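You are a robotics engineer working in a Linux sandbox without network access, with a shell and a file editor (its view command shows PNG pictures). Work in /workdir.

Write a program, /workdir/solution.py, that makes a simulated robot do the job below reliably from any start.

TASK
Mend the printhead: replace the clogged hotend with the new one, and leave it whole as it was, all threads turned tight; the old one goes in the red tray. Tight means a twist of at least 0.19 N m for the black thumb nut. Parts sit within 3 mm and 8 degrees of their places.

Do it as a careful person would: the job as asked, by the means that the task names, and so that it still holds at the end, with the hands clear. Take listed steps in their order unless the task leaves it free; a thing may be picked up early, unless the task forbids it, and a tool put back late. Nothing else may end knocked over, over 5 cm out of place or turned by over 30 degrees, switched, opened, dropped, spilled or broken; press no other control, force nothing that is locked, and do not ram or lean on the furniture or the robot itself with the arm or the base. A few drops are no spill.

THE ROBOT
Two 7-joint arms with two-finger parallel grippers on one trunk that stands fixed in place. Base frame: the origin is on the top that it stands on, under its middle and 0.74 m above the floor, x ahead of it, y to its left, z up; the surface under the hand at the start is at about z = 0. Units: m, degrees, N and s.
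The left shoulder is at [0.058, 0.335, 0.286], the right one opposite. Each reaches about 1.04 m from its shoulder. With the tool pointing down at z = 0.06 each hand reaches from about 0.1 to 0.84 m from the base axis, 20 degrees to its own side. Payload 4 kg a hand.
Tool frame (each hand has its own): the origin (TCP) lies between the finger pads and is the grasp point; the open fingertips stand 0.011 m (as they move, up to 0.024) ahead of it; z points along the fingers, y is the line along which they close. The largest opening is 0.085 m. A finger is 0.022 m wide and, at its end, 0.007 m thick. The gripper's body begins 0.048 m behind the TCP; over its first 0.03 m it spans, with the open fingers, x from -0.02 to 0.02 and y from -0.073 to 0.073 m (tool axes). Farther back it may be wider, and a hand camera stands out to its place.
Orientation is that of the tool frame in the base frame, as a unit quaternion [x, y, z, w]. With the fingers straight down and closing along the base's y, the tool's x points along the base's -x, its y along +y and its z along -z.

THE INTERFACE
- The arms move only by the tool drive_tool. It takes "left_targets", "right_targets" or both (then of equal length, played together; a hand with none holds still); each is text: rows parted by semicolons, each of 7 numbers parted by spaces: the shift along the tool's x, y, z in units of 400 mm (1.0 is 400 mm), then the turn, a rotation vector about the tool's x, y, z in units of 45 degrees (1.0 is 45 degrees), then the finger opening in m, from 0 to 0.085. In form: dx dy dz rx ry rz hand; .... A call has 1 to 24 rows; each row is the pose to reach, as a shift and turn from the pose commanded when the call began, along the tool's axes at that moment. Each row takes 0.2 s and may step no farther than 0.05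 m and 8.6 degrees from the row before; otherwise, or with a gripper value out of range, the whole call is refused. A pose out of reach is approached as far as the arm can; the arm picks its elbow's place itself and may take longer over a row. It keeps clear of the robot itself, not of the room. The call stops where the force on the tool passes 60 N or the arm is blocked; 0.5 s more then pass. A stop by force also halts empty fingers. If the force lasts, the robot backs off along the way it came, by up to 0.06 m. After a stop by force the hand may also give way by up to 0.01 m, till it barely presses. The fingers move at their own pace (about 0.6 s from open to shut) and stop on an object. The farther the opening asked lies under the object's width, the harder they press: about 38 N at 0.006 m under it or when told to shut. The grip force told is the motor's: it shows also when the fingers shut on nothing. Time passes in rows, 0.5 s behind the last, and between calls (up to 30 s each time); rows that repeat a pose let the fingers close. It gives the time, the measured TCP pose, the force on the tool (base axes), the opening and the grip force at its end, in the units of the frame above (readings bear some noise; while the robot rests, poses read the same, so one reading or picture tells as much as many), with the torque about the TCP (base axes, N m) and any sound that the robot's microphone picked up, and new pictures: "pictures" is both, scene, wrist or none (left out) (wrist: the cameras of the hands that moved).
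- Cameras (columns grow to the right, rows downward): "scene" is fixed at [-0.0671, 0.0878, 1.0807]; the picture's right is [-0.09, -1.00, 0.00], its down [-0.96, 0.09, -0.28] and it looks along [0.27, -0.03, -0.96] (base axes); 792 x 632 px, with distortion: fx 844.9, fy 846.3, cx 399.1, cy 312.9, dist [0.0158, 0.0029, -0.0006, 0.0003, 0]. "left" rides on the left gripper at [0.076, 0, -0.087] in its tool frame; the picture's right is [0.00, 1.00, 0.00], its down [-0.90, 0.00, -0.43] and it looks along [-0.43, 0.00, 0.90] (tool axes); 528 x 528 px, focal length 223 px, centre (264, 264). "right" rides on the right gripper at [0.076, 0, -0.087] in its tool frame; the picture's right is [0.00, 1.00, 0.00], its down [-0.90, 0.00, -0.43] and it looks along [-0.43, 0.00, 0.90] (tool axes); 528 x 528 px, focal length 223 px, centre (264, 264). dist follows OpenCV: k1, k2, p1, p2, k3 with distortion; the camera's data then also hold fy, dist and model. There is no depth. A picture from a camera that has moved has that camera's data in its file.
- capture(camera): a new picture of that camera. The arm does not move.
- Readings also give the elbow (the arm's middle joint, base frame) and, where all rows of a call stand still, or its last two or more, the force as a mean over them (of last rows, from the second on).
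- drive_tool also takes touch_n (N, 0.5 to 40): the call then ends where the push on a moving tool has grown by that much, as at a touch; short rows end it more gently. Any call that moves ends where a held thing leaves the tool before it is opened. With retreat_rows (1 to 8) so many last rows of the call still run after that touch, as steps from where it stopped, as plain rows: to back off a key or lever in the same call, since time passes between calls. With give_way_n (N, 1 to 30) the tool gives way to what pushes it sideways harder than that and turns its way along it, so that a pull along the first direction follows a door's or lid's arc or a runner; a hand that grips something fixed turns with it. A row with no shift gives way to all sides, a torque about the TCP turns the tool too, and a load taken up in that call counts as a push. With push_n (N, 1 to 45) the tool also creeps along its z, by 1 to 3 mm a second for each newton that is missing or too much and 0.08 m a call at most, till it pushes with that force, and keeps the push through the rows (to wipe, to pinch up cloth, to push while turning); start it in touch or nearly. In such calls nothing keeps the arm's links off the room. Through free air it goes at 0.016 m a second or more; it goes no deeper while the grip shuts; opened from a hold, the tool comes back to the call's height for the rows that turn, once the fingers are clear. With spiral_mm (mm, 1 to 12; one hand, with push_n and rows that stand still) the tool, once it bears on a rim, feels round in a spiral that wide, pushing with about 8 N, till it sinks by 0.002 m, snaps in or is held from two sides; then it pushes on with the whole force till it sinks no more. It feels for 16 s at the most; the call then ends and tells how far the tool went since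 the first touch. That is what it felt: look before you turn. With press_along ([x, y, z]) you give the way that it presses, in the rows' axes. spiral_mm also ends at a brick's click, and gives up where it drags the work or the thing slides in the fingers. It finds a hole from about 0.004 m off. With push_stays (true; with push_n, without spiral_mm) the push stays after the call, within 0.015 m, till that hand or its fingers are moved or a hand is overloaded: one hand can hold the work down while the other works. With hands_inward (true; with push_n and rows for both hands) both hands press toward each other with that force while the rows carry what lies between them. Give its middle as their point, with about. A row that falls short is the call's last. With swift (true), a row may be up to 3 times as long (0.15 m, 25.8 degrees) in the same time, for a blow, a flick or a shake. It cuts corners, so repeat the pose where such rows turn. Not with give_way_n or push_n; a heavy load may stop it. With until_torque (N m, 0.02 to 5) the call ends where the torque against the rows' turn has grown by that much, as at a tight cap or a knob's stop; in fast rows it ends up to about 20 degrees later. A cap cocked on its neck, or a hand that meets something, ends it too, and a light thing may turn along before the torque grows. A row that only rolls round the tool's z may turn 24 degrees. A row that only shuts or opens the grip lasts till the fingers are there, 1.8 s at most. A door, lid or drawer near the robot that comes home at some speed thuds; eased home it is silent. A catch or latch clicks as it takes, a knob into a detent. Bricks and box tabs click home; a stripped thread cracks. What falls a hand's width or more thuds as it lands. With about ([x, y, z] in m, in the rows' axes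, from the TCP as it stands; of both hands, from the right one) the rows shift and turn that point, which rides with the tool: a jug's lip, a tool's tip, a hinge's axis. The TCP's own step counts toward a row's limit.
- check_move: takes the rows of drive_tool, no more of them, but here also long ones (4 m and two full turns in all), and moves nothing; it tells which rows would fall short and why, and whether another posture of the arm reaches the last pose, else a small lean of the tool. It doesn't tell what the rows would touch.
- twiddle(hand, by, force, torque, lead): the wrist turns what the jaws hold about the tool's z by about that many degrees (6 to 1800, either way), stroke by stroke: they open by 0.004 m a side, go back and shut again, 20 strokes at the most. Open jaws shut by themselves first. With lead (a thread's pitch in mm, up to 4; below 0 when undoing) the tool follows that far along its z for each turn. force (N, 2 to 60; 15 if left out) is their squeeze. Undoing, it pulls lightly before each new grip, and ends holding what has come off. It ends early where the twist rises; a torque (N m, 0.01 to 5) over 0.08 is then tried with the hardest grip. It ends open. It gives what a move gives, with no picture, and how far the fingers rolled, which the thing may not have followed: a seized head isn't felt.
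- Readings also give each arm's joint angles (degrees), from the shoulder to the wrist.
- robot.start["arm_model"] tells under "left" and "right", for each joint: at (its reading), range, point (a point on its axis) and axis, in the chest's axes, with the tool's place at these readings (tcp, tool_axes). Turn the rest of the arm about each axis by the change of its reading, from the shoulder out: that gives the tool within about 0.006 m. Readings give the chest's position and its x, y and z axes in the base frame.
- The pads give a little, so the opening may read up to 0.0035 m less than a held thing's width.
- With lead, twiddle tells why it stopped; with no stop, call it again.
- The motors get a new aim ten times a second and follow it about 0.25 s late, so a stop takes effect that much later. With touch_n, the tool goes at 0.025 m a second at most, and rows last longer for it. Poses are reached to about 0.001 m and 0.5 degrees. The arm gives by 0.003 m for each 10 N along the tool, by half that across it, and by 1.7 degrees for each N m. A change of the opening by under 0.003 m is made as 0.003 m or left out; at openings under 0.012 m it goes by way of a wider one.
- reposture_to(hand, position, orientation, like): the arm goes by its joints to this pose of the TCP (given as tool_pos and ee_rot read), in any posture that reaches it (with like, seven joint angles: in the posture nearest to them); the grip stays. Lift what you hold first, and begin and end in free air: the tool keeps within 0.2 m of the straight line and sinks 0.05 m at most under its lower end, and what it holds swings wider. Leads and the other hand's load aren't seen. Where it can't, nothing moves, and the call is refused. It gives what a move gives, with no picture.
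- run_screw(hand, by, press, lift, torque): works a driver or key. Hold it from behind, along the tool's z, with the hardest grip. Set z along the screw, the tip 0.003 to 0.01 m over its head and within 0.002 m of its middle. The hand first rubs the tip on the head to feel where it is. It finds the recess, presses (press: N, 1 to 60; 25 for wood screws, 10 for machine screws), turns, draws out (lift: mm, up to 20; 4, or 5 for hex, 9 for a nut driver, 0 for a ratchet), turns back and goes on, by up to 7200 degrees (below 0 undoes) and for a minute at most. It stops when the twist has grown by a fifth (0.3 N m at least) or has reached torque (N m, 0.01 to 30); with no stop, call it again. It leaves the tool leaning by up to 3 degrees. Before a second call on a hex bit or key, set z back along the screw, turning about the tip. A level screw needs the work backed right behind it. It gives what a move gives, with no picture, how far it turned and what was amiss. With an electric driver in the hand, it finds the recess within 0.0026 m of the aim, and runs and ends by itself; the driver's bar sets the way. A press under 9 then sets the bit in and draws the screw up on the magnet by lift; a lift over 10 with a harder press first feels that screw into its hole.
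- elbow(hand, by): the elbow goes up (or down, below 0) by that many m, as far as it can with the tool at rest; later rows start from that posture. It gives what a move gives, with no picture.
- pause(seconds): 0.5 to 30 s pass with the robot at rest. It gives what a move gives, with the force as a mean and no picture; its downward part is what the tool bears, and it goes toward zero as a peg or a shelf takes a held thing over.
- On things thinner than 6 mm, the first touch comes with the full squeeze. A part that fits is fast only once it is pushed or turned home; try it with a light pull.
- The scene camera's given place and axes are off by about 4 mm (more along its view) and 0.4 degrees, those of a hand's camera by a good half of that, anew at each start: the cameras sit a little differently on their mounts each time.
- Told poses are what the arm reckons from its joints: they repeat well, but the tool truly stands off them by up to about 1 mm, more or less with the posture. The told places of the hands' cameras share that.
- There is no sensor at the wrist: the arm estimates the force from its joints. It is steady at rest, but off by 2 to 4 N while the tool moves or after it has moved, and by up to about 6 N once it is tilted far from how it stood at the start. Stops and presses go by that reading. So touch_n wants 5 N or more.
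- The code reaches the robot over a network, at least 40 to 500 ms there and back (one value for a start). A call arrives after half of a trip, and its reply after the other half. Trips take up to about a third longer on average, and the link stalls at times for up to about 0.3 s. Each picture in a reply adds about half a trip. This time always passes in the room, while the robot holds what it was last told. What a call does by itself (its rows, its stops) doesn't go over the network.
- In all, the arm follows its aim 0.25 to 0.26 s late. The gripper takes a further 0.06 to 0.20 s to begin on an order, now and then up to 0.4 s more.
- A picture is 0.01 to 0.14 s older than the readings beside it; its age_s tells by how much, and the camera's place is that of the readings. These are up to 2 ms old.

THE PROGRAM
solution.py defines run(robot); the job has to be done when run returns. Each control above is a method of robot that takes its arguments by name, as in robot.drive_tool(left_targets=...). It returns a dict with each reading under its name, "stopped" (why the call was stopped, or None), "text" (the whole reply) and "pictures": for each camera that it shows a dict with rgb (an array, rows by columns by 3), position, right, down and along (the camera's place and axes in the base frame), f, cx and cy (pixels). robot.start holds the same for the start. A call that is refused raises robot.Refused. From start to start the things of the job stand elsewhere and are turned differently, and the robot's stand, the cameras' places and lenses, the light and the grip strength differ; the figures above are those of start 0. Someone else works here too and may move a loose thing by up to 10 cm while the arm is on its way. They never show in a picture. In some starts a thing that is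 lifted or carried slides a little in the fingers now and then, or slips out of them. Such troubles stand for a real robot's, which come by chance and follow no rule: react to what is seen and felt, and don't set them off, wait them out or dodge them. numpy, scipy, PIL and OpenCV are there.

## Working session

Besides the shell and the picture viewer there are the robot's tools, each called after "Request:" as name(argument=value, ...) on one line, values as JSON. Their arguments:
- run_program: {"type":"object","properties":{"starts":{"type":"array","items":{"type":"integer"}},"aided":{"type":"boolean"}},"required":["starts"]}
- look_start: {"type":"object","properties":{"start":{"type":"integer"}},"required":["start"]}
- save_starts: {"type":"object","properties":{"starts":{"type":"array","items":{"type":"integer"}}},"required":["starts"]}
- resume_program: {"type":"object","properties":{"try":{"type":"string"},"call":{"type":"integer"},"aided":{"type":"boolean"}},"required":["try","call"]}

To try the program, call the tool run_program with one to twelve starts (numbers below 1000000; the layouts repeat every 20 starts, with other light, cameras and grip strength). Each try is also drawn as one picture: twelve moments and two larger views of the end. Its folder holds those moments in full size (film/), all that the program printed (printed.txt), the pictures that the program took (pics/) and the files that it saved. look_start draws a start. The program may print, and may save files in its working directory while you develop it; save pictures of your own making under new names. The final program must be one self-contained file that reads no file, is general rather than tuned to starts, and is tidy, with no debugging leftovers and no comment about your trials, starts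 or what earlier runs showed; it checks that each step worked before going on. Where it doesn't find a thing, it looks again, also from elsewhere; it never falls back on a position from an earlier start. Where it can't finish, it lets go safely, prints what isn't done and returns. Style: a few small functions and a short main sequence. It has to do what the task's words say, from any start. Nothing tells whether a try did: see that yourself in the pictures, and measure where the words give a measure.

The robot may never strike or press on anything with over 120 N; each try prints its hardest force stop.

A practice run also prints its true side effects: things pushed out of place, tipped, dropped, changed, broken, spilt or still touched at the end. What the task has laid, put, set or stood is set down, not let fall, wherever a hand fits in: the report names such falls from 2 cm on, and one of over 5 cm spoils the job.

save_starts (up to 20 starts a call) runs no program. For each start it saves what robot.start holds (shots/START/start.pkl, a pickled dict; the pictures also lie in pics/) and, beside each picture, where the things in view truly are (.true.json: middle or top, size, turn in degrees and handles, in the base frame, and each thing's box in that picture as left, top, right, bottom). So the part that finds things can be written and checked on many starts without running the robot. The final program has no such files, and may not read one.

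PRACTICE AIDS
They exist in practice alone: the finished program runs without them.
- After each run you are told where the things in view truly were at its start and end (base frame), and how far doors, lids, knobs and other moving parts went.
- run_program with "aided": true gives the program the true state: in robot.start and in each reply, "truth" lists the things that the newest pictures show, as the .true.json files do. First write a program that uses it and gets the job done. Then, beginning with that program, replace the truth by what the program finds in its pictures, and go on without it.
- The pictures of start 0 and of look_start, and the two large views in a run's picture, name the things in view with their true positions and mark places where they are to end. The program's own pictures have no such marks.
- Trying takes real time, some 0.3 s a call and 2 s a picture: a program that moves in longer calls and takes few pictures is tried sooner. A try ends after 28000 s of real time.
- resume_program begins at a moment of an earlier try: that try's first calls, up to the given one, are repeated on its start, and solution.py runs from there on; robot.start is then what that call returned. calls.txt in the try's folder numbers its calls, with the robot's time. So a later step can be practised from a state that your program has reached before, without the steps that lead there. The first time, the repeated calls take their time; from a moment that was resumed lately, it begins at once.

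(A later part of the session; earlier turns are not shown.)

View /workdir/v/n.png

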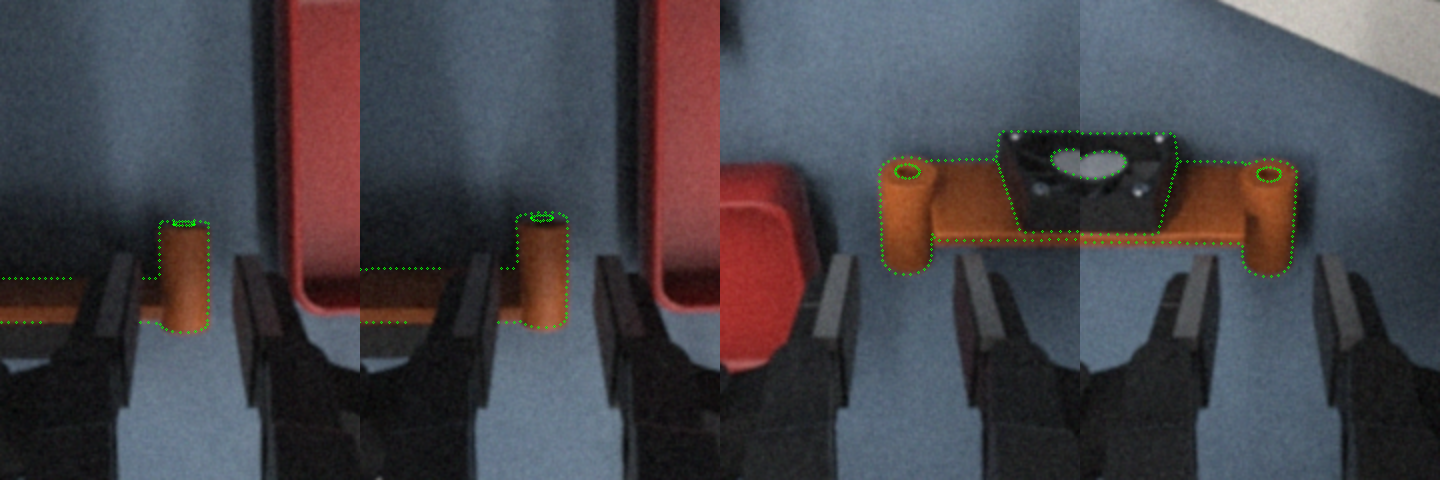

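```bash
cd /workdir && cat build.sh && wc -l src/*.py && sed -n 1,420p src/b_do.py
```

```text
#!/bin/sh
# build.sh final | dev [extra.py]
cd /workdir
if [ "$1" = final ]; then cat src/a_see.py src/b_do.py > solution.py; else cat src/a_see.py src/b_do.py src/z_dev.py $2 > solution.py; fi
python3 -c "import ast;ast.parse(open('solution.py').read())" && wc -l solution.py
   459 src/a_see.py
   740 src/b_do.py
    10 src/x_chk.py
     1 src/x_drop.py
     8 src/x_fail.py
    17 src/x_flip.py
     5 src/x_r1.py
     2 src/x_r2.py
    13 src/x_res.py
     6 src/x_short.py
    92 src/z_dev.py
  1353 total


# ---------------------------------------------------------------- parts

class Retry(Exception):
    """A step went wrong in a way that a fresh attempt may mend."""


def require(condition, complaint):
    if not condition:
        raise Retry(complaint)


@dataclass(eq=False)
class Grip:
    """A way to hold a part: the fingers come along the frame's z and close along its y."""
    frame: np.ndarray
    width: int
    cost: int


def grips(at, width, yaws, rolls=(0,), cost=0):
    return [Grip(frame(np.multiply(at, MM), (0, roll, 0)) @ spin(yaw) @ DOWN, width, cost)
            for yaw in yaws for roll in rolls]


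MAKESHIFT = 60  # the cost of a grip that will do for moving a part, but not for fitting it
NUT_GRIPS = grips((0, 0, 2), 25, range(0, 360, 15))
HOTEND_GRIPS = [*grips((0, 0, 0), 22, [90], range(0, 180, 15)),
                *grips((0, 0, 0), 22, [270], range(0, 180, 15), cost=8),
                *grips((0, 0, 0), 64, (0, 180), cost=MAKESHIFT)]
COVER_GRIPS = [*grips((0, 0, 13), 40, (0, 180)), *grips((0, 0, 16), 40, (90, 270), cost=MAKESHIFT),
               *grips((STUDS[0], 0, -8), 18, range(0, 360, 45), cost=MAKESHIFT),
               *grips((STUDS[1], 0, -8), 18, range(0, 360, 45), cost=MAKESHIFT)]
# How many mm the fingertips may stand aside of a grip's point and past it; the best come first.
BITES = ((0, 7), (0, 4.5), (4, 7), (-4, 7), (5, 4), (-5, 4), (6.5, 7), (-6.5, 7), (8, 2), (-8, 2))


@dataclass(eq=False)
class Part:
    name: str
    shape: Shape
    twin: tuple = (0, 0, 180)  # a turn that leaves its looks unchanged
    grips: list = None
    seat: tuple = None
    pose: np.ndarray = None  # where it was last
    known: bool = False  # whether it is still taken to be there

    def take_pose(self, pose):
        """Of the pose and its twin, adopt the more upright one, else the less turned one."""
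        self.pose = max((pose, pose @ frame(turn=self.twin)),
                        key=lambda each: (round(each[2, 2], 3), each[:3, 0] @ self.pose[:3, 0]))
        self.known = True


# ---------------------------------------------------------------- arms

WITHIN_EASY_REACH = (0.3, 0, 0)  # of both arms


class Arm:
    """One arm with the pose that it was last told to take, and what it holds."""

    def __init__(self, robot, hand):
        self.robot, self.hand, self.reply = robot, hand, robot.start
        x, y, _ = robot.start["arm_model"][hand]["point"][0]
        self.shoulder = np.add(robot.start["chest position"], (x, y, 0))
        self.side = np.sign(y)
        self.aim, self.opening, self.mount = self.pose(), 85, None
        self.held, self.hold = None, None

    def read(self, name):
        return self.reply[f"{self.hand}_{name}"]

    def pose(self):
        turn = Rotation.from_quat(self.read("ee_rot")).as_rotvec(degrees=True)
        return frame(self.read("tool_pos"), turn)

    def polar(self, pose):
        """A tool pose as bearing and distance from the shoulder, height, wrist roll and lean."""
        yaw, lean = split(pose @ DOWN)
        x, y, _ = pose[:3, 3] - self.shoulder
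        bearing = np.degrees(np.arctan2(y, x))
        return np.array([bearing, np.hypot(x, y), pose[2, 3], wrap(yaw - bearing - 180), *lean])

    def placed(self, bearing, distance, height, roll, *lean):
        way = np.array([np.cos(np.radians(bearing)), np.sin(np.radians(bearing))])
        at = (*self.shoulder[:2] + distance * way, height)
        return tool(at, bearing + 180 + roll, lean or (0, 0, 0))

    def reaches(self, pose):
        """Whether the tool can take the pose and back away from it."""
        wrists = moved(pose, [(0, 0, -0.31), (0, 0, -0.37)])
        return all(0.265 < span < 0.715 for span in norm(wrists - self.shoulder, axis=1))

    def headroom(self, pose):
        """How far the tool can be lifted from the pose before the arm is nearly straight."""
        x, y, z = moved(pose, [(0, 0, -0.31)])[0] - self.shoulder
        return max(np.sqrt(max(0.715 ** 2 - x ** 2 - y ** 2, 0)) - z, 0)

    def roll(self):
        """The wrist's roll, which may have gone past half a turn."""
        joint = -self.side * self.read("joint angles")[6]
        return joint + wrap(self.polar(self.aim)[3] - joint)

    def effort(self, *poses):
        """A cost for rolling the wrist through the poses, above all toward the end of its range."""
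        rolls = np.array([self.polar(pose)[3] for pose in poses])
        turns, rolls = abs(np.diff(rolls, prepend=self.roll())), abs(rolls)
        return sum(0.03 * (turns + rolls) + 0.02 * (rolls - 125).clip(0) ** 2)

    def path(self, start, goal, step, unwind=False):
        """Poses that swing round the shoulder. The wrist takes the short way, or it unwinds."""
        a, b = self.polar(start), self.polar(goal)
        a[3] = self.roll() if unwind else b[3] + wrap(a[3] - b[3])
        length = norm([np.radians(b[0] - a[0]) * max(a[1], b[1]), *(b - a)[1:3]])
        turn = abs((b - a)[[0, 3]].sum()) + norm((b - a)[4:])
        count = int(max(length / step, turn / 8)) + 1
        return [self.placed(*each) for each in np.linspace(a, b, count + 1)[1:]]

    def targets(self, poses):
        steps = inv(self.aim) @ poses
        turns = Rotation.from_matrix(steps[:, :3, :3]).as_rotvec(degrees=True)
        for before, turn in zip(turns, turns[1:]):
            if norm(turn - before) > 180:
                turn *= 1 - 360 / norm(turn)
        rows = np.c_[steps[:, :3, 3] / 0.4, turns / 45, [self.opening * MM] * len(steps)]
        text = "; ".join(" ".join(f"{value:.6f}" for value in row) for row in rows)
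        return {f"{self.hand}_targets": text}

    def can_take(self, pose):
        """Whether the arm, as the robot reckons it, can come down to the pose."""
        way = self.path(self.aim, raised(pose, 0.08), 0.04, unwind=True)[::-4][::-1]
        reply = self.robot.check_move(**self.targets([*way, pose]))
        short_rows = reply.get(f"{self.hand} hand would fall short", "").partition("(")[0]
        return all(int(row) < len(way) for row in re.findall(r"\d+", short_rows))

    def drive(self, poses, **options):
        """Pass through the poses. Tells whether the tool got to the last one unhindered."""
        for first in range(0, len(poses), 24):
            some = poses[first:first + 24]
            self.reply, self.aim = self.robot.drive_tool(**self.targets(some), **options), some[-1]
            stopped = self.reply["stopped"] or norm((self.pose() - self.aim)[:3, 3]) > 6 * MM
            if stopped or "push_n" in options:
                self.aim = self.pose()
            if self.held:
                self.held.pose = self.pose() @ self.hold
                require(self.grips_something(), f"the {self.held.name} left the fingers")
            if stopped:
                return False
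        return True

    def go(self, *stops, step=0.026, **options):
        legs = zip([self.aim, *stops], stops)
        return self.drive([pose for leg in legs for pose in self.path(*leg, step)], **options)

    def feel_to(self, goal, touch=7):
        """Go slowly and stop at a touch of so many N. Tells whether there was none."""
        return np.allclose(goal, self.aim) or self.go(goal, step=touch * 0.3 * MM, touch_n=touch)

    def set_opening(self, opening):
        if opening != self.opening:
            self.opening = opening
            self.drive([self.aim])

    def grips_something(self):
        return self.read("grip_width") > (self.opening + 2) * MM

    def raise_elbow(self):
        if abs(self.read("joint angles")[2]) > 30:
            self.reply = self.robot.elbow(hand=self.hand, by=0.3)

    def reposture(self, goal):
        """Take the pose, with the elbow straight up if there is a way to."""
        bearing, _, _, roll = -self.side * self.polar(goal)[:4]
        try:
            self.reply = self.robot.reposture_to(
                hand=self.hand, position=goal[:3, 3].tolist(),
                orientation=Rotation.from_matrix(goal[:3, :3]).as_quat().tolist(),
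                like=[bearing, 30, 0, 90, 0, 60, roll])
            self.aim = goal
        except self.robot.Refused:
            self.go(goal)

    def twiddle(self, by, force, torque):
        """Turn a nut on its thread until something stops that, and tell what did."""
        for _ in range(6):
            self.reply = self.robot.twiddle(hand=self.hand, by=by, force=force, torque=torque,
                                            lead=PITCH * by / abs(by))
            self.aim, self.opening = self.pose(), round(self.read("grip_width") / MM)
            if why := self.reply["text"].partition("stopped:")[2]:
                break
        self.opening -= SQUEEZE * ("still held" in why)
        return why


# ---------------------------------------------------------------- the bench

def around(place, radius):
    return norm(GRID[..., :2] - place[:2], axis=-1) < radius


def nearest(region, place):
    """The places of a region of the table, the nearest first."""
    return GRID[region][np.argsort(norm(GRID[region][:, :2] - place[:2], axis=1))]


def trunk_shape(arms):
    """The robot's own foot, mast and arm bases, which are to be ignored in pictures."""
    return Shape(("hand", disc(120, (0, 80))), ("hand", box((-130, 73), both(28), (75, 116))),
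                 ("hand", np.vstack([disc(60, [100]), disc(90, [700], -300)])),
                 *[("hand", disc(100, (-286, 50)) + arm.shoulder / MM) for arm in arms], spacing=50)


class Bench:
    """What is known of the table and the parts on it, and moving and looking about there."""

    def __init__(self, robot):
        self.robot, self.rng, self.failures = robot, np.random.default_rng(0), 0
        self.arms = self.arm, self.idle = Arm(robot, "right"), Arm(robot, "left")
        self.trunk, self.tall_things = trunk_shape(self.arms), []
        self.jig, self.tray = Part("printhead", HEAD), Part("red tray", TRAY)
        self.cover = Part("fan cover", COVER, grips=COVER_GRIPS, seat=COVER_SEAT)
        self.nuts = [Part("thumb nut", NUT, grips=NUT_GRIPS, seat=seat) for seat in NUT_SEATS]
        self.old = Part("clogged hotend", OLD_HOTEND, (0, 180, 0), HOTEND_GRIPS, HOTEND_SEAT)
        self.new = Part("new hotend", NEW_HOTEND, (0, 180, 0), HOTEND_GRIPS, HOTEND_SEAT)
        self.parts = [self.jig, self.tray, self.cover, self.old, self.new, *self.nuts]
        self.room = np.full(GRID.shape[:2], -1.0)  # how far inside bare table each place lies
        self.wall = None  # its normal and its distance

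    def whim(self):
        """A chance cost that makes a repeated attempt choose differently."""
        return self.rng.uniform(0, min(8 * self.failures, 40))

    def others(self, *parts):
        """Everything known but these parts, as (shape, pose) pairs."""
        known = [(part.shape, part.pose) for part in self.parts if part.known and part not in parts]
        return [(shape, np.eye(4)) for shape in (self.trunk, *self.tall_things)] + known

    def seat(self, part):
        return self.jig.pose @ frame(np.multiply(part.seat, MM))

    def off_seat(self, part):
        return norm((part.pose - self.seat(part))[:3, 3])

    def view(self, arm, picture):
        """Make a view of a hand's picture, and note where it shows bare table."""
        hand = hand_shape(round(arm.read("grip_width") / MM)), arm.pose()
        view = View(picture, np.eye(4) if arm.mount is None else arm.mount, hand)
        for part in self.parts:
            if part.known:
                gone = view.sample(view.bare, moved(part.pose, part.shape.points))
                part.known = gone.mean() < 0.5
        self.add_ground(view.sample(view.bare, GRID))
        return view

    def add_ground(self, region):
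        """Note more of the table as free of unknown things, leaving out stray specks."""
        pieces, _ = ndimage.label(region | (self.room > 0))
        free = (pieces > 0) & (np.bincount(pieces.ravel())[pieces] > 200)
        inside, outside = map(ndimage.distance_transform_edt, (free, ~free))
        self.room = (inside - outside) * CELL

    def look(self):
        hand = self.arm.hand
        return self.view(self.arm, self.robot.capture(camera=hand)["pictures"][hand])

    def find_wall(self):
        """Take the table's edge behind the jig for a wall, with room for what may jut from it."""
        table, (across, middle) = GRID[self.room > 0], self.jig.pose[:3, [1, 3]].T
        normals = spin(np.arange(-8, 9))[:, :3, :3] @ across * np.sign(across @ middle)
        normal = normals[((table - middle) @ normals.T).max(0).argmin()]
        self.wall = normal, np.percentile(table @ normal, 99.8) - 0.06

    def before_wall(self, points):
        normal, distance = self.wall
        return distance - points @ normal

    def gaps(self, points, *ignored):
        """How far points are from everything but the table top. Whatever is neither bare table
        nor a known thing is taken for a steep heap, at most as high as the leaflet."""
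        room = ndimage.map_coordinates(self.room, (points - GRID[0, 0]).T[:2] / CELL, order=1)
        gaps = [np.maximum((2 * room + points[:, 2]) / np.sqrt(5), points[:, 2] - 0.28)]
        gaps += [shape.distance(moved(inv(pose), points)) for shape, pose in self.others(*ignored)]
        return np.min([*gaps, self.before_wall(points)], axis=0)

    def load(self, *openings):
        """Points on the hand, also with these openings, and on what it holds, in tool axes."""
        arm = self.arm
        held = [moved(arm.hold, arm.held.shape.points)] if arm.held else []
        return np.vstack([hand_shape(each).points for each in {arm.opening, *openings}] + held)

    def clear_height(self, pose, opening):
        """The least height, from the pose's own up, at which the hand and its load are clear."""
        points = moved(pose, self.load(opening)) - (0, 0, pose[2, 3])
        for height in np.arange(pose[2, 3], 0.35, 8 * MM):
            lifted = points + (0, 0, height)
            near = np.minimum(self.gaps(lifted), lifted[:, 2]) < 12 * MM
            for shape in self.tall_things:
                near |= shape.distance(lifted) < 28 * MM
            points = points[near]
            if not len(points):
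                return height
        return max(pose[2, 3], 0.35)

    def cross(self, route, opening):
        """Follow the route over whatever is in the way, by feel where the arm cannot rise enough.
        An arm that is held up turns back."""
        arm = self.arm
        heights = ndimage.maximum_filter1d([self.clear_height(pose, opening) for pose in route], 3)
        lifts = heights - np.array(route)[:, 2, 3]
        stops = [raised(pose, min(lift, arm.headroom(pose))) for pose, lift in zip(route, lifts)]
        wary = {"touch_n": 12} if max(heights - np.array(stops)[:, 2, 3]) > 5 * MM else {}
        require(arm.feel_to(stops[0], 15), "the hand was held down")
        arm.set_opening(opening)
        if not arm.go(*stops, **wary):
            arm.go(*stops[norm(stops - arm.aim, axis=(1, 2)).argmin()::-1])
            raise Retry("the arm was held up on its way")
        arm.raise_elbow()

    def travel(self, goal, opening=None):
        """Go to the pose with that opening; the last stretch is made by feel."""
        arm, opening = self.arm, opening or self.arm.opening
        route = arm.path(arm.aim, goal, 0.015 if arm.held else 0.025, unwind=True)
        if len(route) > 1 or opening != arm.opening:
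            self.cross([arm.aim, *route], opening)
        require(arm.feel_to(goal, 15), "the hand met something")

    def easy_ground(self, reach=0.66):
        """Where the working hand can turn all round."""
        region = around(self.arm.shoulder, reach) & ~around(self.arm.shoulder, 0.28)
        region &= ~around(self.idle.shoulder, 0.18) & ~around(np.zeros(2), 0.19)
        return region & (GRID[..., 0] > 0.05) & (self.before_wall(GRID) > 0.13)

    def withdraw(self):
        """Fold the working arm up beside its own base."""
        arm = self.arm
        self.travel(arm.placed(arm.polar(arm.aim)[0], 0.18, 0.4, np.clip(arm.roll(), -130, 130)))

    def make_way(self, places):
        """Swing the idle arm outward till it is clear of the places, or as far as there is room."""
        idle, swing = self.idle, [self.idle.aim]
        bearing, *folded = idle.polar(idle.aim)
        while norm(places - swing[-1][:2, 3], axis=1).min() < 0.3 and idle.side * bearing < 100:
            bearing += 5 * idle.side
            if self.before_wall(idle.placed(bearing, *folded)[:3, 3]) < 0.11:
                break
            swing.append(idle.placed(bearing, *folded))
        idle.drive(swing[1:])

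    def choose_arm(self, *poses):
        """Put the arm to work that best reaches the jig and these poses; the other makes way."""
        places = np.array([self.jig.pose, self.jig.pose, *poses])[:, :2, 3]

        def strain(arm):
            spans = norm(places - arm.shoulder[:2], axis=1)
            hemmed_in = 1.5 * (self.before_wall(arm.shoulder) < 0.35)
            return sum(((spans - 0.49) / 0.2) ** 4) + hemmed_in + self.whim() / 6

        if strain(self.idle) + (self.arm.mount is not None) * 0.8 < strain(self.arm):
            self.withdraw()
            self.arm, self.idle = self.idle, self.arm
        self.make_way(places)
        if self.arm.mount is None and self.jig.known:
            require(self.inspect(self.jig, self.jig.pose[:3, 3]), "the printhead is not in view")

    def look_round(self, place, height):
        """Three views of a place, between which nothing but the wrist turns."""
        arm = self.arm
        for _ in range(2):
            spot = nearest(self.easy_ground(0.7 - 0.4 * height), place)[0]
            bearing, distance = arm.polar(frame(spot) @ DOWN)[:2]
            height = max(self.clear_height(arm.placed(bearing, distance, height, roll), 85)
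                         for roll in range(-120, 121, 20))
        rolls = np.copysign(115, arm.roll()) * np.array([1, 0, -1])
        poses, views = [arm.placed(bearing, distance, height + 0.02, roll) for roll in rolls], []
        self.travel(poses[0], 85)
        for pose in poses:
            arm.reposture(pose)
            views.append(self.look())
        return views

    def inspect(self, part, place):
        """Look closely whether the part is at the place, and how it lies; if it is, give the
        views. The first such look of a hand also shows how its camera sits on its mount."""
        views = self.look_round(place, max(place[2] + 0.05, part.shape.radius))
        shape, others = part.shape, self.others(part)
        pose, score = hunt(shape, views, others, around(place, 0.02 + shape.radius))
        if any(shape.tumbles):
            pose, match = measure(shape, pose, views, others)
        else:
            told, mount_slack = views[0].pose, np.repeat([3, 0.3], 3) * (self.arm.mount is None)
            pose, match = fit(shape, pose, views, others, 5 * LEVEL, mount_slack)
            if self.arm.mount is None and match > GOOD_MATCH:
                self.arm.mount = inv(told) @ views[0].pose
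        part.known = match > max(GOOD_MATCH, shape.least_match + 0.1 - score)
        if not part.known:
            return None
        part.take_pose(pose)
        flat = moved(inv(pose), GRID.reshape(-1, 3) + (0, 0, pose[2, 3]))
        self.add_ground(shape.distance(flat).reshape(self.room.shape) < 12 * MM)
        return views

    def search(self, part):
        """Look for a part from above where it was last, then from other places."""
        place = last = part.pose[:3, 3]
        untried = around(last, 0.6) & (GRID[..., 0] > -0.06)
        for _ in range(3):
            views = self.look_round(place, 0.26)
            for reach in (0.18, 0.35, 0.6):
                region = untried & around(last, reach) & (self.room > -part.shape.radius)
                guess, score = hunt(part.shape, views, self.others(part), region)
                if score > 0.1 and (region & around(guess[:3, 3], CELL)).any():
                    self.choose_arm(guess)
                    if close_views := self.inspect(part, guess[:3, 3]):
                        return close_views
                    untried &= ~around(guess[:3, 3], 0.02 + part.shape.radius)
            place = self.rng.choice(GRID[(self.room > 0.06) & around(self.jig.pose[:3, 3], 0.3)])
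        raise Retry(f"the {part.name} is nowhere to be seen")
```

```bash
cd /workdir && sed -n 420,900p src/b_do.py
```

```text
    def refit(self, part):
        """Measure a known part anew in one picture from where the hand is."""
        lies_flat = abs(tilt(part.pose) - 90) > 89
        pose, match = fit(part.shape, part.pose, [self.look()], self.others(part),
                          (6, 6, 0.5, 0, 0, 6) if lies_flat else (3, 3, 0.5, 3, 3, 3))
        part.known = match > 0.8 * GOOD_MATCH
        require(part.known, f"the {part.name} is not where it should be")
        if match > GOOD_MATCH:
            part.pose = pose


# ---------------------------------------------------------------- handling

def righting(local, most):
    """The tool's turn, leaning by so much at most, that brings a part held thus nearest upright."""
    yaw, lean = split(local @ DOWN)
    return tool((0, 0, 0), yaw, lean * min(1, most / max(norm(lean), 1e-6)))


def wobble(part, local):
    """A cost for how aslant and how tall a part held thus would stand when it is set down."""
    pose = righting(local, 50) @ inv(local)
    return 2 * tilt(pose) - 3 * (part.shape.points @ pose[2, :3]).min() / MM


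def grip_options(bench, part, fitting):
    """The ways to grasp a part within reach: cost, grip, and tool pose in the part's frame."""
    for grip, pitch in product(part.grips, range(-180, 180, 6)):
        local = grip.frame @ frame(turn=(0, pitch, 0))
        pose, askew = part.pose @ local, tilt(local @ DOWN)
        if tilt(pose @ DOWN) < 50 and bench.arm.reaches(pose):
            onward = [bench.seat(part) @ local] if fitting and askew < 1 else []
            cost = askew + 0.5 * tilt(pose @ DOWN) + 60 * abs(pose[2, 1]) + wobble(part, local)
            cost += bench.arm.effort(pose, *onward) + bench.whim()
            for rank, (aside, depth) in enumerate(BITES):
                bite = frame(np.multiply((aside, 0, depth - fingertip(grip.width)), MM))
                flaw = MAKESHIFT if askew > 1 or aside else grip.cost
                yield cost + flaw + 3 * rank, grip, local @ bite


def plan_grip(bench, part, fitting):
    """The best of those ways, once the cost of coming close to other things is added."""
    best, least = None, np.inf
    for cost, grip, local in sorted(grip_options(bench, part, fitting), key=lambda one: one[0]):
        if cost >= least:
            break
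        shut, wide = [moved(local, hand_shape(grip.width + k).points) for k in (4, PLAY)]
        approach = [wide - back * local[:3, 2] for back in (0, 0.02, 0.045)]
        points = moved(part.pose, np.vstack([shut, *approach]))
        own_gap = min(part.shape.distance(np.vstack([shut, wide])).min() / MM, 2)
        if points[:, 2].min() > 0.5 * MM and own_gap > 0.5:
            gap = min(bench.gaps(points, part).min() / MM, 6)
            cost += 2 * (6 - gap) ** 2 + 30 * (2 - own_gap)
            if gap > -6 and cost < least and bench.arm.can_take(part.pose @ local):
                best, least = (grip, local), cost
    part.known = best is not None
    require(best, f"the fingers cannot get at the {part.name}")
    return best


def grasp(bench, part, *bound_for):
    """Close the fingers on a part. Tells whether it is then held squarely enough to be fitted."""
    bench.choose_arm(*[each.pose for each in (part, *bound_for)])
    arm = bench.arm
    for distance in (0.045, 0.025):
        grip, local = plan_grip(bench, part, bench.jig in bound_for and part.shape is not NUT)
        bench.travel(part.pose @ local @ frame((0, 0, -distance)), grip.width + PLAY)
        bench.refit(part)
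    arm.feel_to(part.pose @ local)
    part.known = False
    require(norm((arm.pose() - part.pose @ local)[:3, 3]) < 3.5 * MM, "the fingers met something")
    if arm.reply["stopped"]:
        arm.go(raised(arm.aim, MM))
    arm.held, arm.hold = part, inv(arm.pose()) @ part.pose
    arm.hold[1, 3] = inv(local)[1, 3]  # the closing fingers centre it
    arm.set_opening(grip.width - SQUEEZE)
    return grip.cost < MAKESHIFT and tilt(local @ DOWN) < 1 and norm(local[:2, 3]) < MM


def holds_fast(arm):
    """Whether what is held withstands a light pull."""
    start = arm.aim
    arm.go(raised(start, 5 * MM), step=MM, touch_n=10)
    return arm.pose()[2, 3] < start[2, 3] + 2.5 * MM and arm.go(start)


def release(bench):
    """Let go of what is held and back away from it."""
    arm = bench.arm
    arm.held.known = True
    opening = min(arm.opening + SQUEEZE + PLAY, 85) if arm.grips_something() else arm.opening
    arm.held = None
    arm.set_opening(opening)
    arm.go(arm.aim @ frame((0, 0, -0.035)), step=0.01)


def plan_set_down(bench, spots):
    """A tool pose that stands the held part on one of the spots, as upright as can be."""
    arm, load = bench.arm, bench.load(bench.arm.opening + SQUEEZE + PLAY)
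    for most, spot in product((56, 50, 44, 38, 25, 0), spots):
        upright = righting(inv(arm.hold), most)
        across, options = np.cross((0, 0, 1), spot - arm.shoulder), []
        for turn, ease in product(range(0, 360, 15), (0, 12, -12, 24, -24) if spot[2] else [0]):
            pose = frame(turn=ease * across / norm(across)) @ spin(turn) @ upright
            pose[:3, 3] = spot - (*(pose @ arm.hold)[:2, 3], moved(pose, load)[:, 2].min())
            drop = moved(pose @ arm.hold, arm.held.shape.points)[:, 2].min() - spot[2]
            if arm.reaches(pose) and drop < 10 * MM:
                options.append((arm.effort(pose) + 3 * abs(ease) + bench.whim(), pose))
        for _, pose in sorted(options, key=lambda one: one[0]):
            gap = bench.gaps(moved(raised(pose, 14 * MM), load)).min()
            if gap > 12 * MM and arm.can_take(pose):
                return pose
    raise Retry("there is no room to set the part down")


def set_down(bench, spots):
    """Lower the held part onto one of the spots, and see how it has come to rest."""
    arm, part, pose = bench.arm, bench.arm.held, plan_set_down(bench, spots)
    bench.travel(raised(pose, 14 * MM))
    for _ in range(2):
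        arm.feel_to(raised(pose, -6 * MM))
        if arm.pose()[2, 3] < pose[2, 3] + 5 * MM:
            break
    release(bench)
    require(bench.inspect(part, part.pose[:3, 3]), f"the {part.name} has rolled away")


def park(bench):
    """Set the held part down on bare table close by, unless it is stuck."""
    part, region = bench.arm.held, bench.easy_ground()
    if bench.off_seat(part) < 20 * MM and holds_fast(bench.arm):
        release(bench)
        part.known = False
        raise Retry(f"the {part.name} does not lift off")
    for other in bench.parts:
        if not other.known and other is not part:
            region &= ~around(other.pose[:3, 3], 0.13 + other.shape.radius)
    spots = GRID[::2, ::2][region[::2, ::2]]
    costs = norm(spots - (2 * part.pose[:3, 3] + WITHIN_EASY_REACH) / 3, axis=1)
    costs += 10 * (part.shape.radius + 0.04 - bench.gaps(spots + (0, 0, 5 * MM))).clip(0)
    for shape in bench.tall_things:
        costs += 3 * (0.14 - shape.distance(spots + (0, 0, 0.12))).clip(0)
    for arm in bench.arms:
        costs += 2 * (0.33 - norm((spots - arm.shoulder)[:, :2], axis=1)).clip(0)
    set_down(bench, spots[np.argsort(costs)[:400:20]])


def fetch(bench, part):
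    """Pick a part up ready for fitting; one that lies badly is first stood upright."""
    for _ in range(4):
        if grasp(bench, part, bench.jig):
            return
        park(bench)
    raise Retry(f"the {part.name} will not stand upright")


def line_up(bench, height):
    """Bring the held part over its seat, measuring the jig and the part in the same picture.
    Gives the tool pose that seats it."""
    arm, part, jig = bench.arm, bench.arm.held, bench.jig
    lean = 0 if part.shape is NUT else 4

    def seating():
        return bench.seat(part) @ inv(arm.hold)

    bench.travel(raised(seating(), height + 5 * MM))
    for _ in range(2):
        views = [bench.look()]
        pose, match = fit(part.shape, part.pose, views, bench.others(), (1, 1, 3, lean, lean, 2))
        require(match > GOOD_MATCH, f"the {part.name} has shifted in the fingers")
        arm.hold = inv(arm.pose()) @ pose
        jig.pose, _ = fit(JIG, jig.pose, views, [*bench.others(jig), (part.shape, pose)], 2 * LEVEL)
        arm.go(raised(seating(), height), step=2 * MM)
    return seating()


def check_seat(bench, part):
    """Make sure by a close look that the part is within 3 mm and 8 degrees of its place."""
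    jig, views = bench.jig, bench.look_round(bench.seat(part)[:3, 3], 0.11)
    jig.pose, _ = fit(JIG, jig.pose, views, bench.others(jig), 2 * LEVEL)
    part.pose, match = fit(part.shape, bench.seat(part), views, bench.others(part), (3,) * 6)
    part.known = match > part.shape.least_match and bench.off_seat(part) < 3 * MM \
        and tilt(part.pose) < 8
    require(part.known, f"the {part.name} is not in its place")
    part.pose = bench.seat(part)


def start_thread(bench, nut):
    """Set the held nut on its stud and turn it under a light push until the thread catches."""
    arm = bench.arm
    arm.hold = arm.hold @ spin(arm.polar(bench.seat(nut) @ inv(arm.hold))[3] - 110)
    arm.feel_to(raised(line_up(bench, 13 * MM), 2 * MM))
    arm.drive(arm.aim @ spin(np.arange(20, 221, 20)), push_n=4)
    require(holds_fast(arm), "the nut did not catch its thread")


# ---------------------------------------------------------------- the steps

def survey(bench):
    """Find the printhead, and the leaflet and the wall that stand in the way behind it."""
    jig, pictures = bench.jig, bench.robot.start["pictures"]
    views = [View(pictures["scene"]), *(bench.view(arm, pictures[arm.hand]) for arm in bench.arms)]
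    jig.pose, _ = hunt(HEAD, views, bench.others(), GRID[..., 0] > 0)
    bench.add_ground(views[0].sample(views[0].bare, GRID))
    bench.find_wall()
    for bench.arm, bench.idle in (bench.arms[::-1], bench.arms):
        bench.withdraw()
    bench.choose_arm()
    views += bench.look_round(jig.pose[:3, 3], 0.26)
    others = [*bench.others(), (HEAD, jig.pose)]
    pose, _ = hunt(LEAFLET, views, others, around(jig.pose[:3, 3], 0.5))
    pose, _ = fit(LEAFLET, pose, views, others, (20, 20, 0, 0, 0, 5))
    corners = moved(pose, LEAFLET.points) / MM
    bench.tall_things = [Shape(("hand", np.vstack([corners, corners * (1, 1, 0)])), spacing=50)]


def measure_printhead(bench):
    """Fix the printhead's place and direction. From here on its parts are followed singly."""
    jig, views = bench.jig, bench.search(bench.jig)
    jig.pose, _ = likeliest(HEAD, [(jig.pose @ spin(yaw), 1) for yaw in (0, 180)], views, [])
    jig.shape = JIG
    bench.find_wall()
    for part in (bench.cover, bench.old, *bench.nuts):
        part.pose, part.known = bench.seat(part), True
    bench.tray.pose = bench.new.pose = jig.pose  # the search for these begins here


def take_off(bench, part):
    """Take a nut or the cover off the printhead and leave it on the table."""
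    if bench.gaps(np.array([(*part.pose[:2, 3], 2 * MM)]), part)[0] > 0:
        return
    grasp(bench, part)
    if part.shape is NUT and bench.off_seat(part) < 9 * MM:
        why = bench.arm.twiddle(-1800, force=30, torque=0.6)
        require("come off" in why, "the nut does not come off")
    park(bench)


def scrap(bench, part):
    """Lay a part in the red tray."""
    tray, floor = bench.tray, [(0, 0, 4 * MM)]

    def inside():
        return (abs((inv(tray.pose) @ part.pose)[:3, 3]) < (0.05, 0.05, 0.02)).all()

    if not inside():
        grasp(bench, part, tray)
        bench.travel(raised(plan_set_down(bench, moved(tray.pose, floor)), 0.04))
        bench.refit(tray)
        set_down(bench, moved(tray.pose, floor))
    require(inside(), f"the {part.name} is not in the tray")


def put_on(bench, part, height):
    """Lower a part into its seat from that height, feeling for the way in where it catches."""
    fetch(bench, part)
    arm, goal = bench.arm, line_up(bench, height)
    for _ in range(3):
        arm.feel_to(raised(arm.aim, goal[2, 3] - arm.aim[2, 3] - 4 * MM))
        if arm.pose()[2, 3] < goal[2, 3] + 3 * MM:
            break
        arm.drive([arm.aim] * 3, push_n=8, spiral_mm=3)
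    require(arm.pose()[2, 3] < goal[2, 3] + 5 * MM, f"the {part.name} does not go home")
    release(bench)
    check_seat(bench, part)


def screw_on(bench, nut):
    """Run a nut down its stud and tighten it, with a wide margin over the 0.19 N m asked for."""
    fetch(bench, nut)
    if bench.off_seat(nut) > 9 * MM or not holds_fast(bench.arm):
        start_thread(bench, nut)
    why = bench.arm.twiddle(1800, force=15, torque=0.3)
    slipped_at = re.search(r"at about ([\d.]+) N m", why)
    require("rose" in why or slipped_at and float(slipped_at[1]) > 0.25, "the nut is not tight")
    bench.arm.twiddle(60, force=15, torque=0.4)
    release(bench)
    check_seat(bench, nut)


def stand_down(bench):
    """Get the hand clear. What could not be put aside is first rested on whatever lies below."""
    if not attempt(bench, Bench.withdraw) and bench.arm.held:
        with suppress(Retry, bench.robot.Refused):
            bench.arm.feel_to(raised(bench.arm.aim, -bench.arm.aim[2, 3]))
            release(bench)
            bench.withdraw()


def attempt(bench, step, *arguments):
    """Carry a step out, starting it afresh when it goes wrong. Tells whether it worked."""
    for bench.failures in range(10):
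        try:
            if bench.arm.held and bench.arm.grips_something():
                park(bench)
            bench.arm.held = None
            for part in bench.parts if arguments else []:
                if not part.known:
                    bench.search(part)
            step(bench, *arguments)
            return True
        except (Retry, bench.robot.Refused) as trouble:
            print(f"Trouble: {trouble}.")
    return False


def run(robot):
    bench = Bench(robot)
    steps = [("look over the table", survey), ("find the printhead", measure_printhead),
             *[("take a thumb nut off", take_off, nut) for nut in bench.nuts],
             ("take the fan cover off", take_off, bench.cover),
             ("lay the clogged hotend in the red tray", scrap, bench.old),
             ("put the new hotend in", put_on, bench.new, 15 * MM),
             ("put the fan cover back", put_on, bench.cover, 50 * MM),
             *[("screw a thumb nut on tight", screw_on, nut) for nut in bench.nuts]]
    while steps and attempt(bench, *steps[0][1:]):
        steps.pop(0)
    stand_down(bench)
    left = "; ".join(words for words, *_ in steps)
    print(f"Not done: {left}." if steps else "The printhead is mended.")
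```

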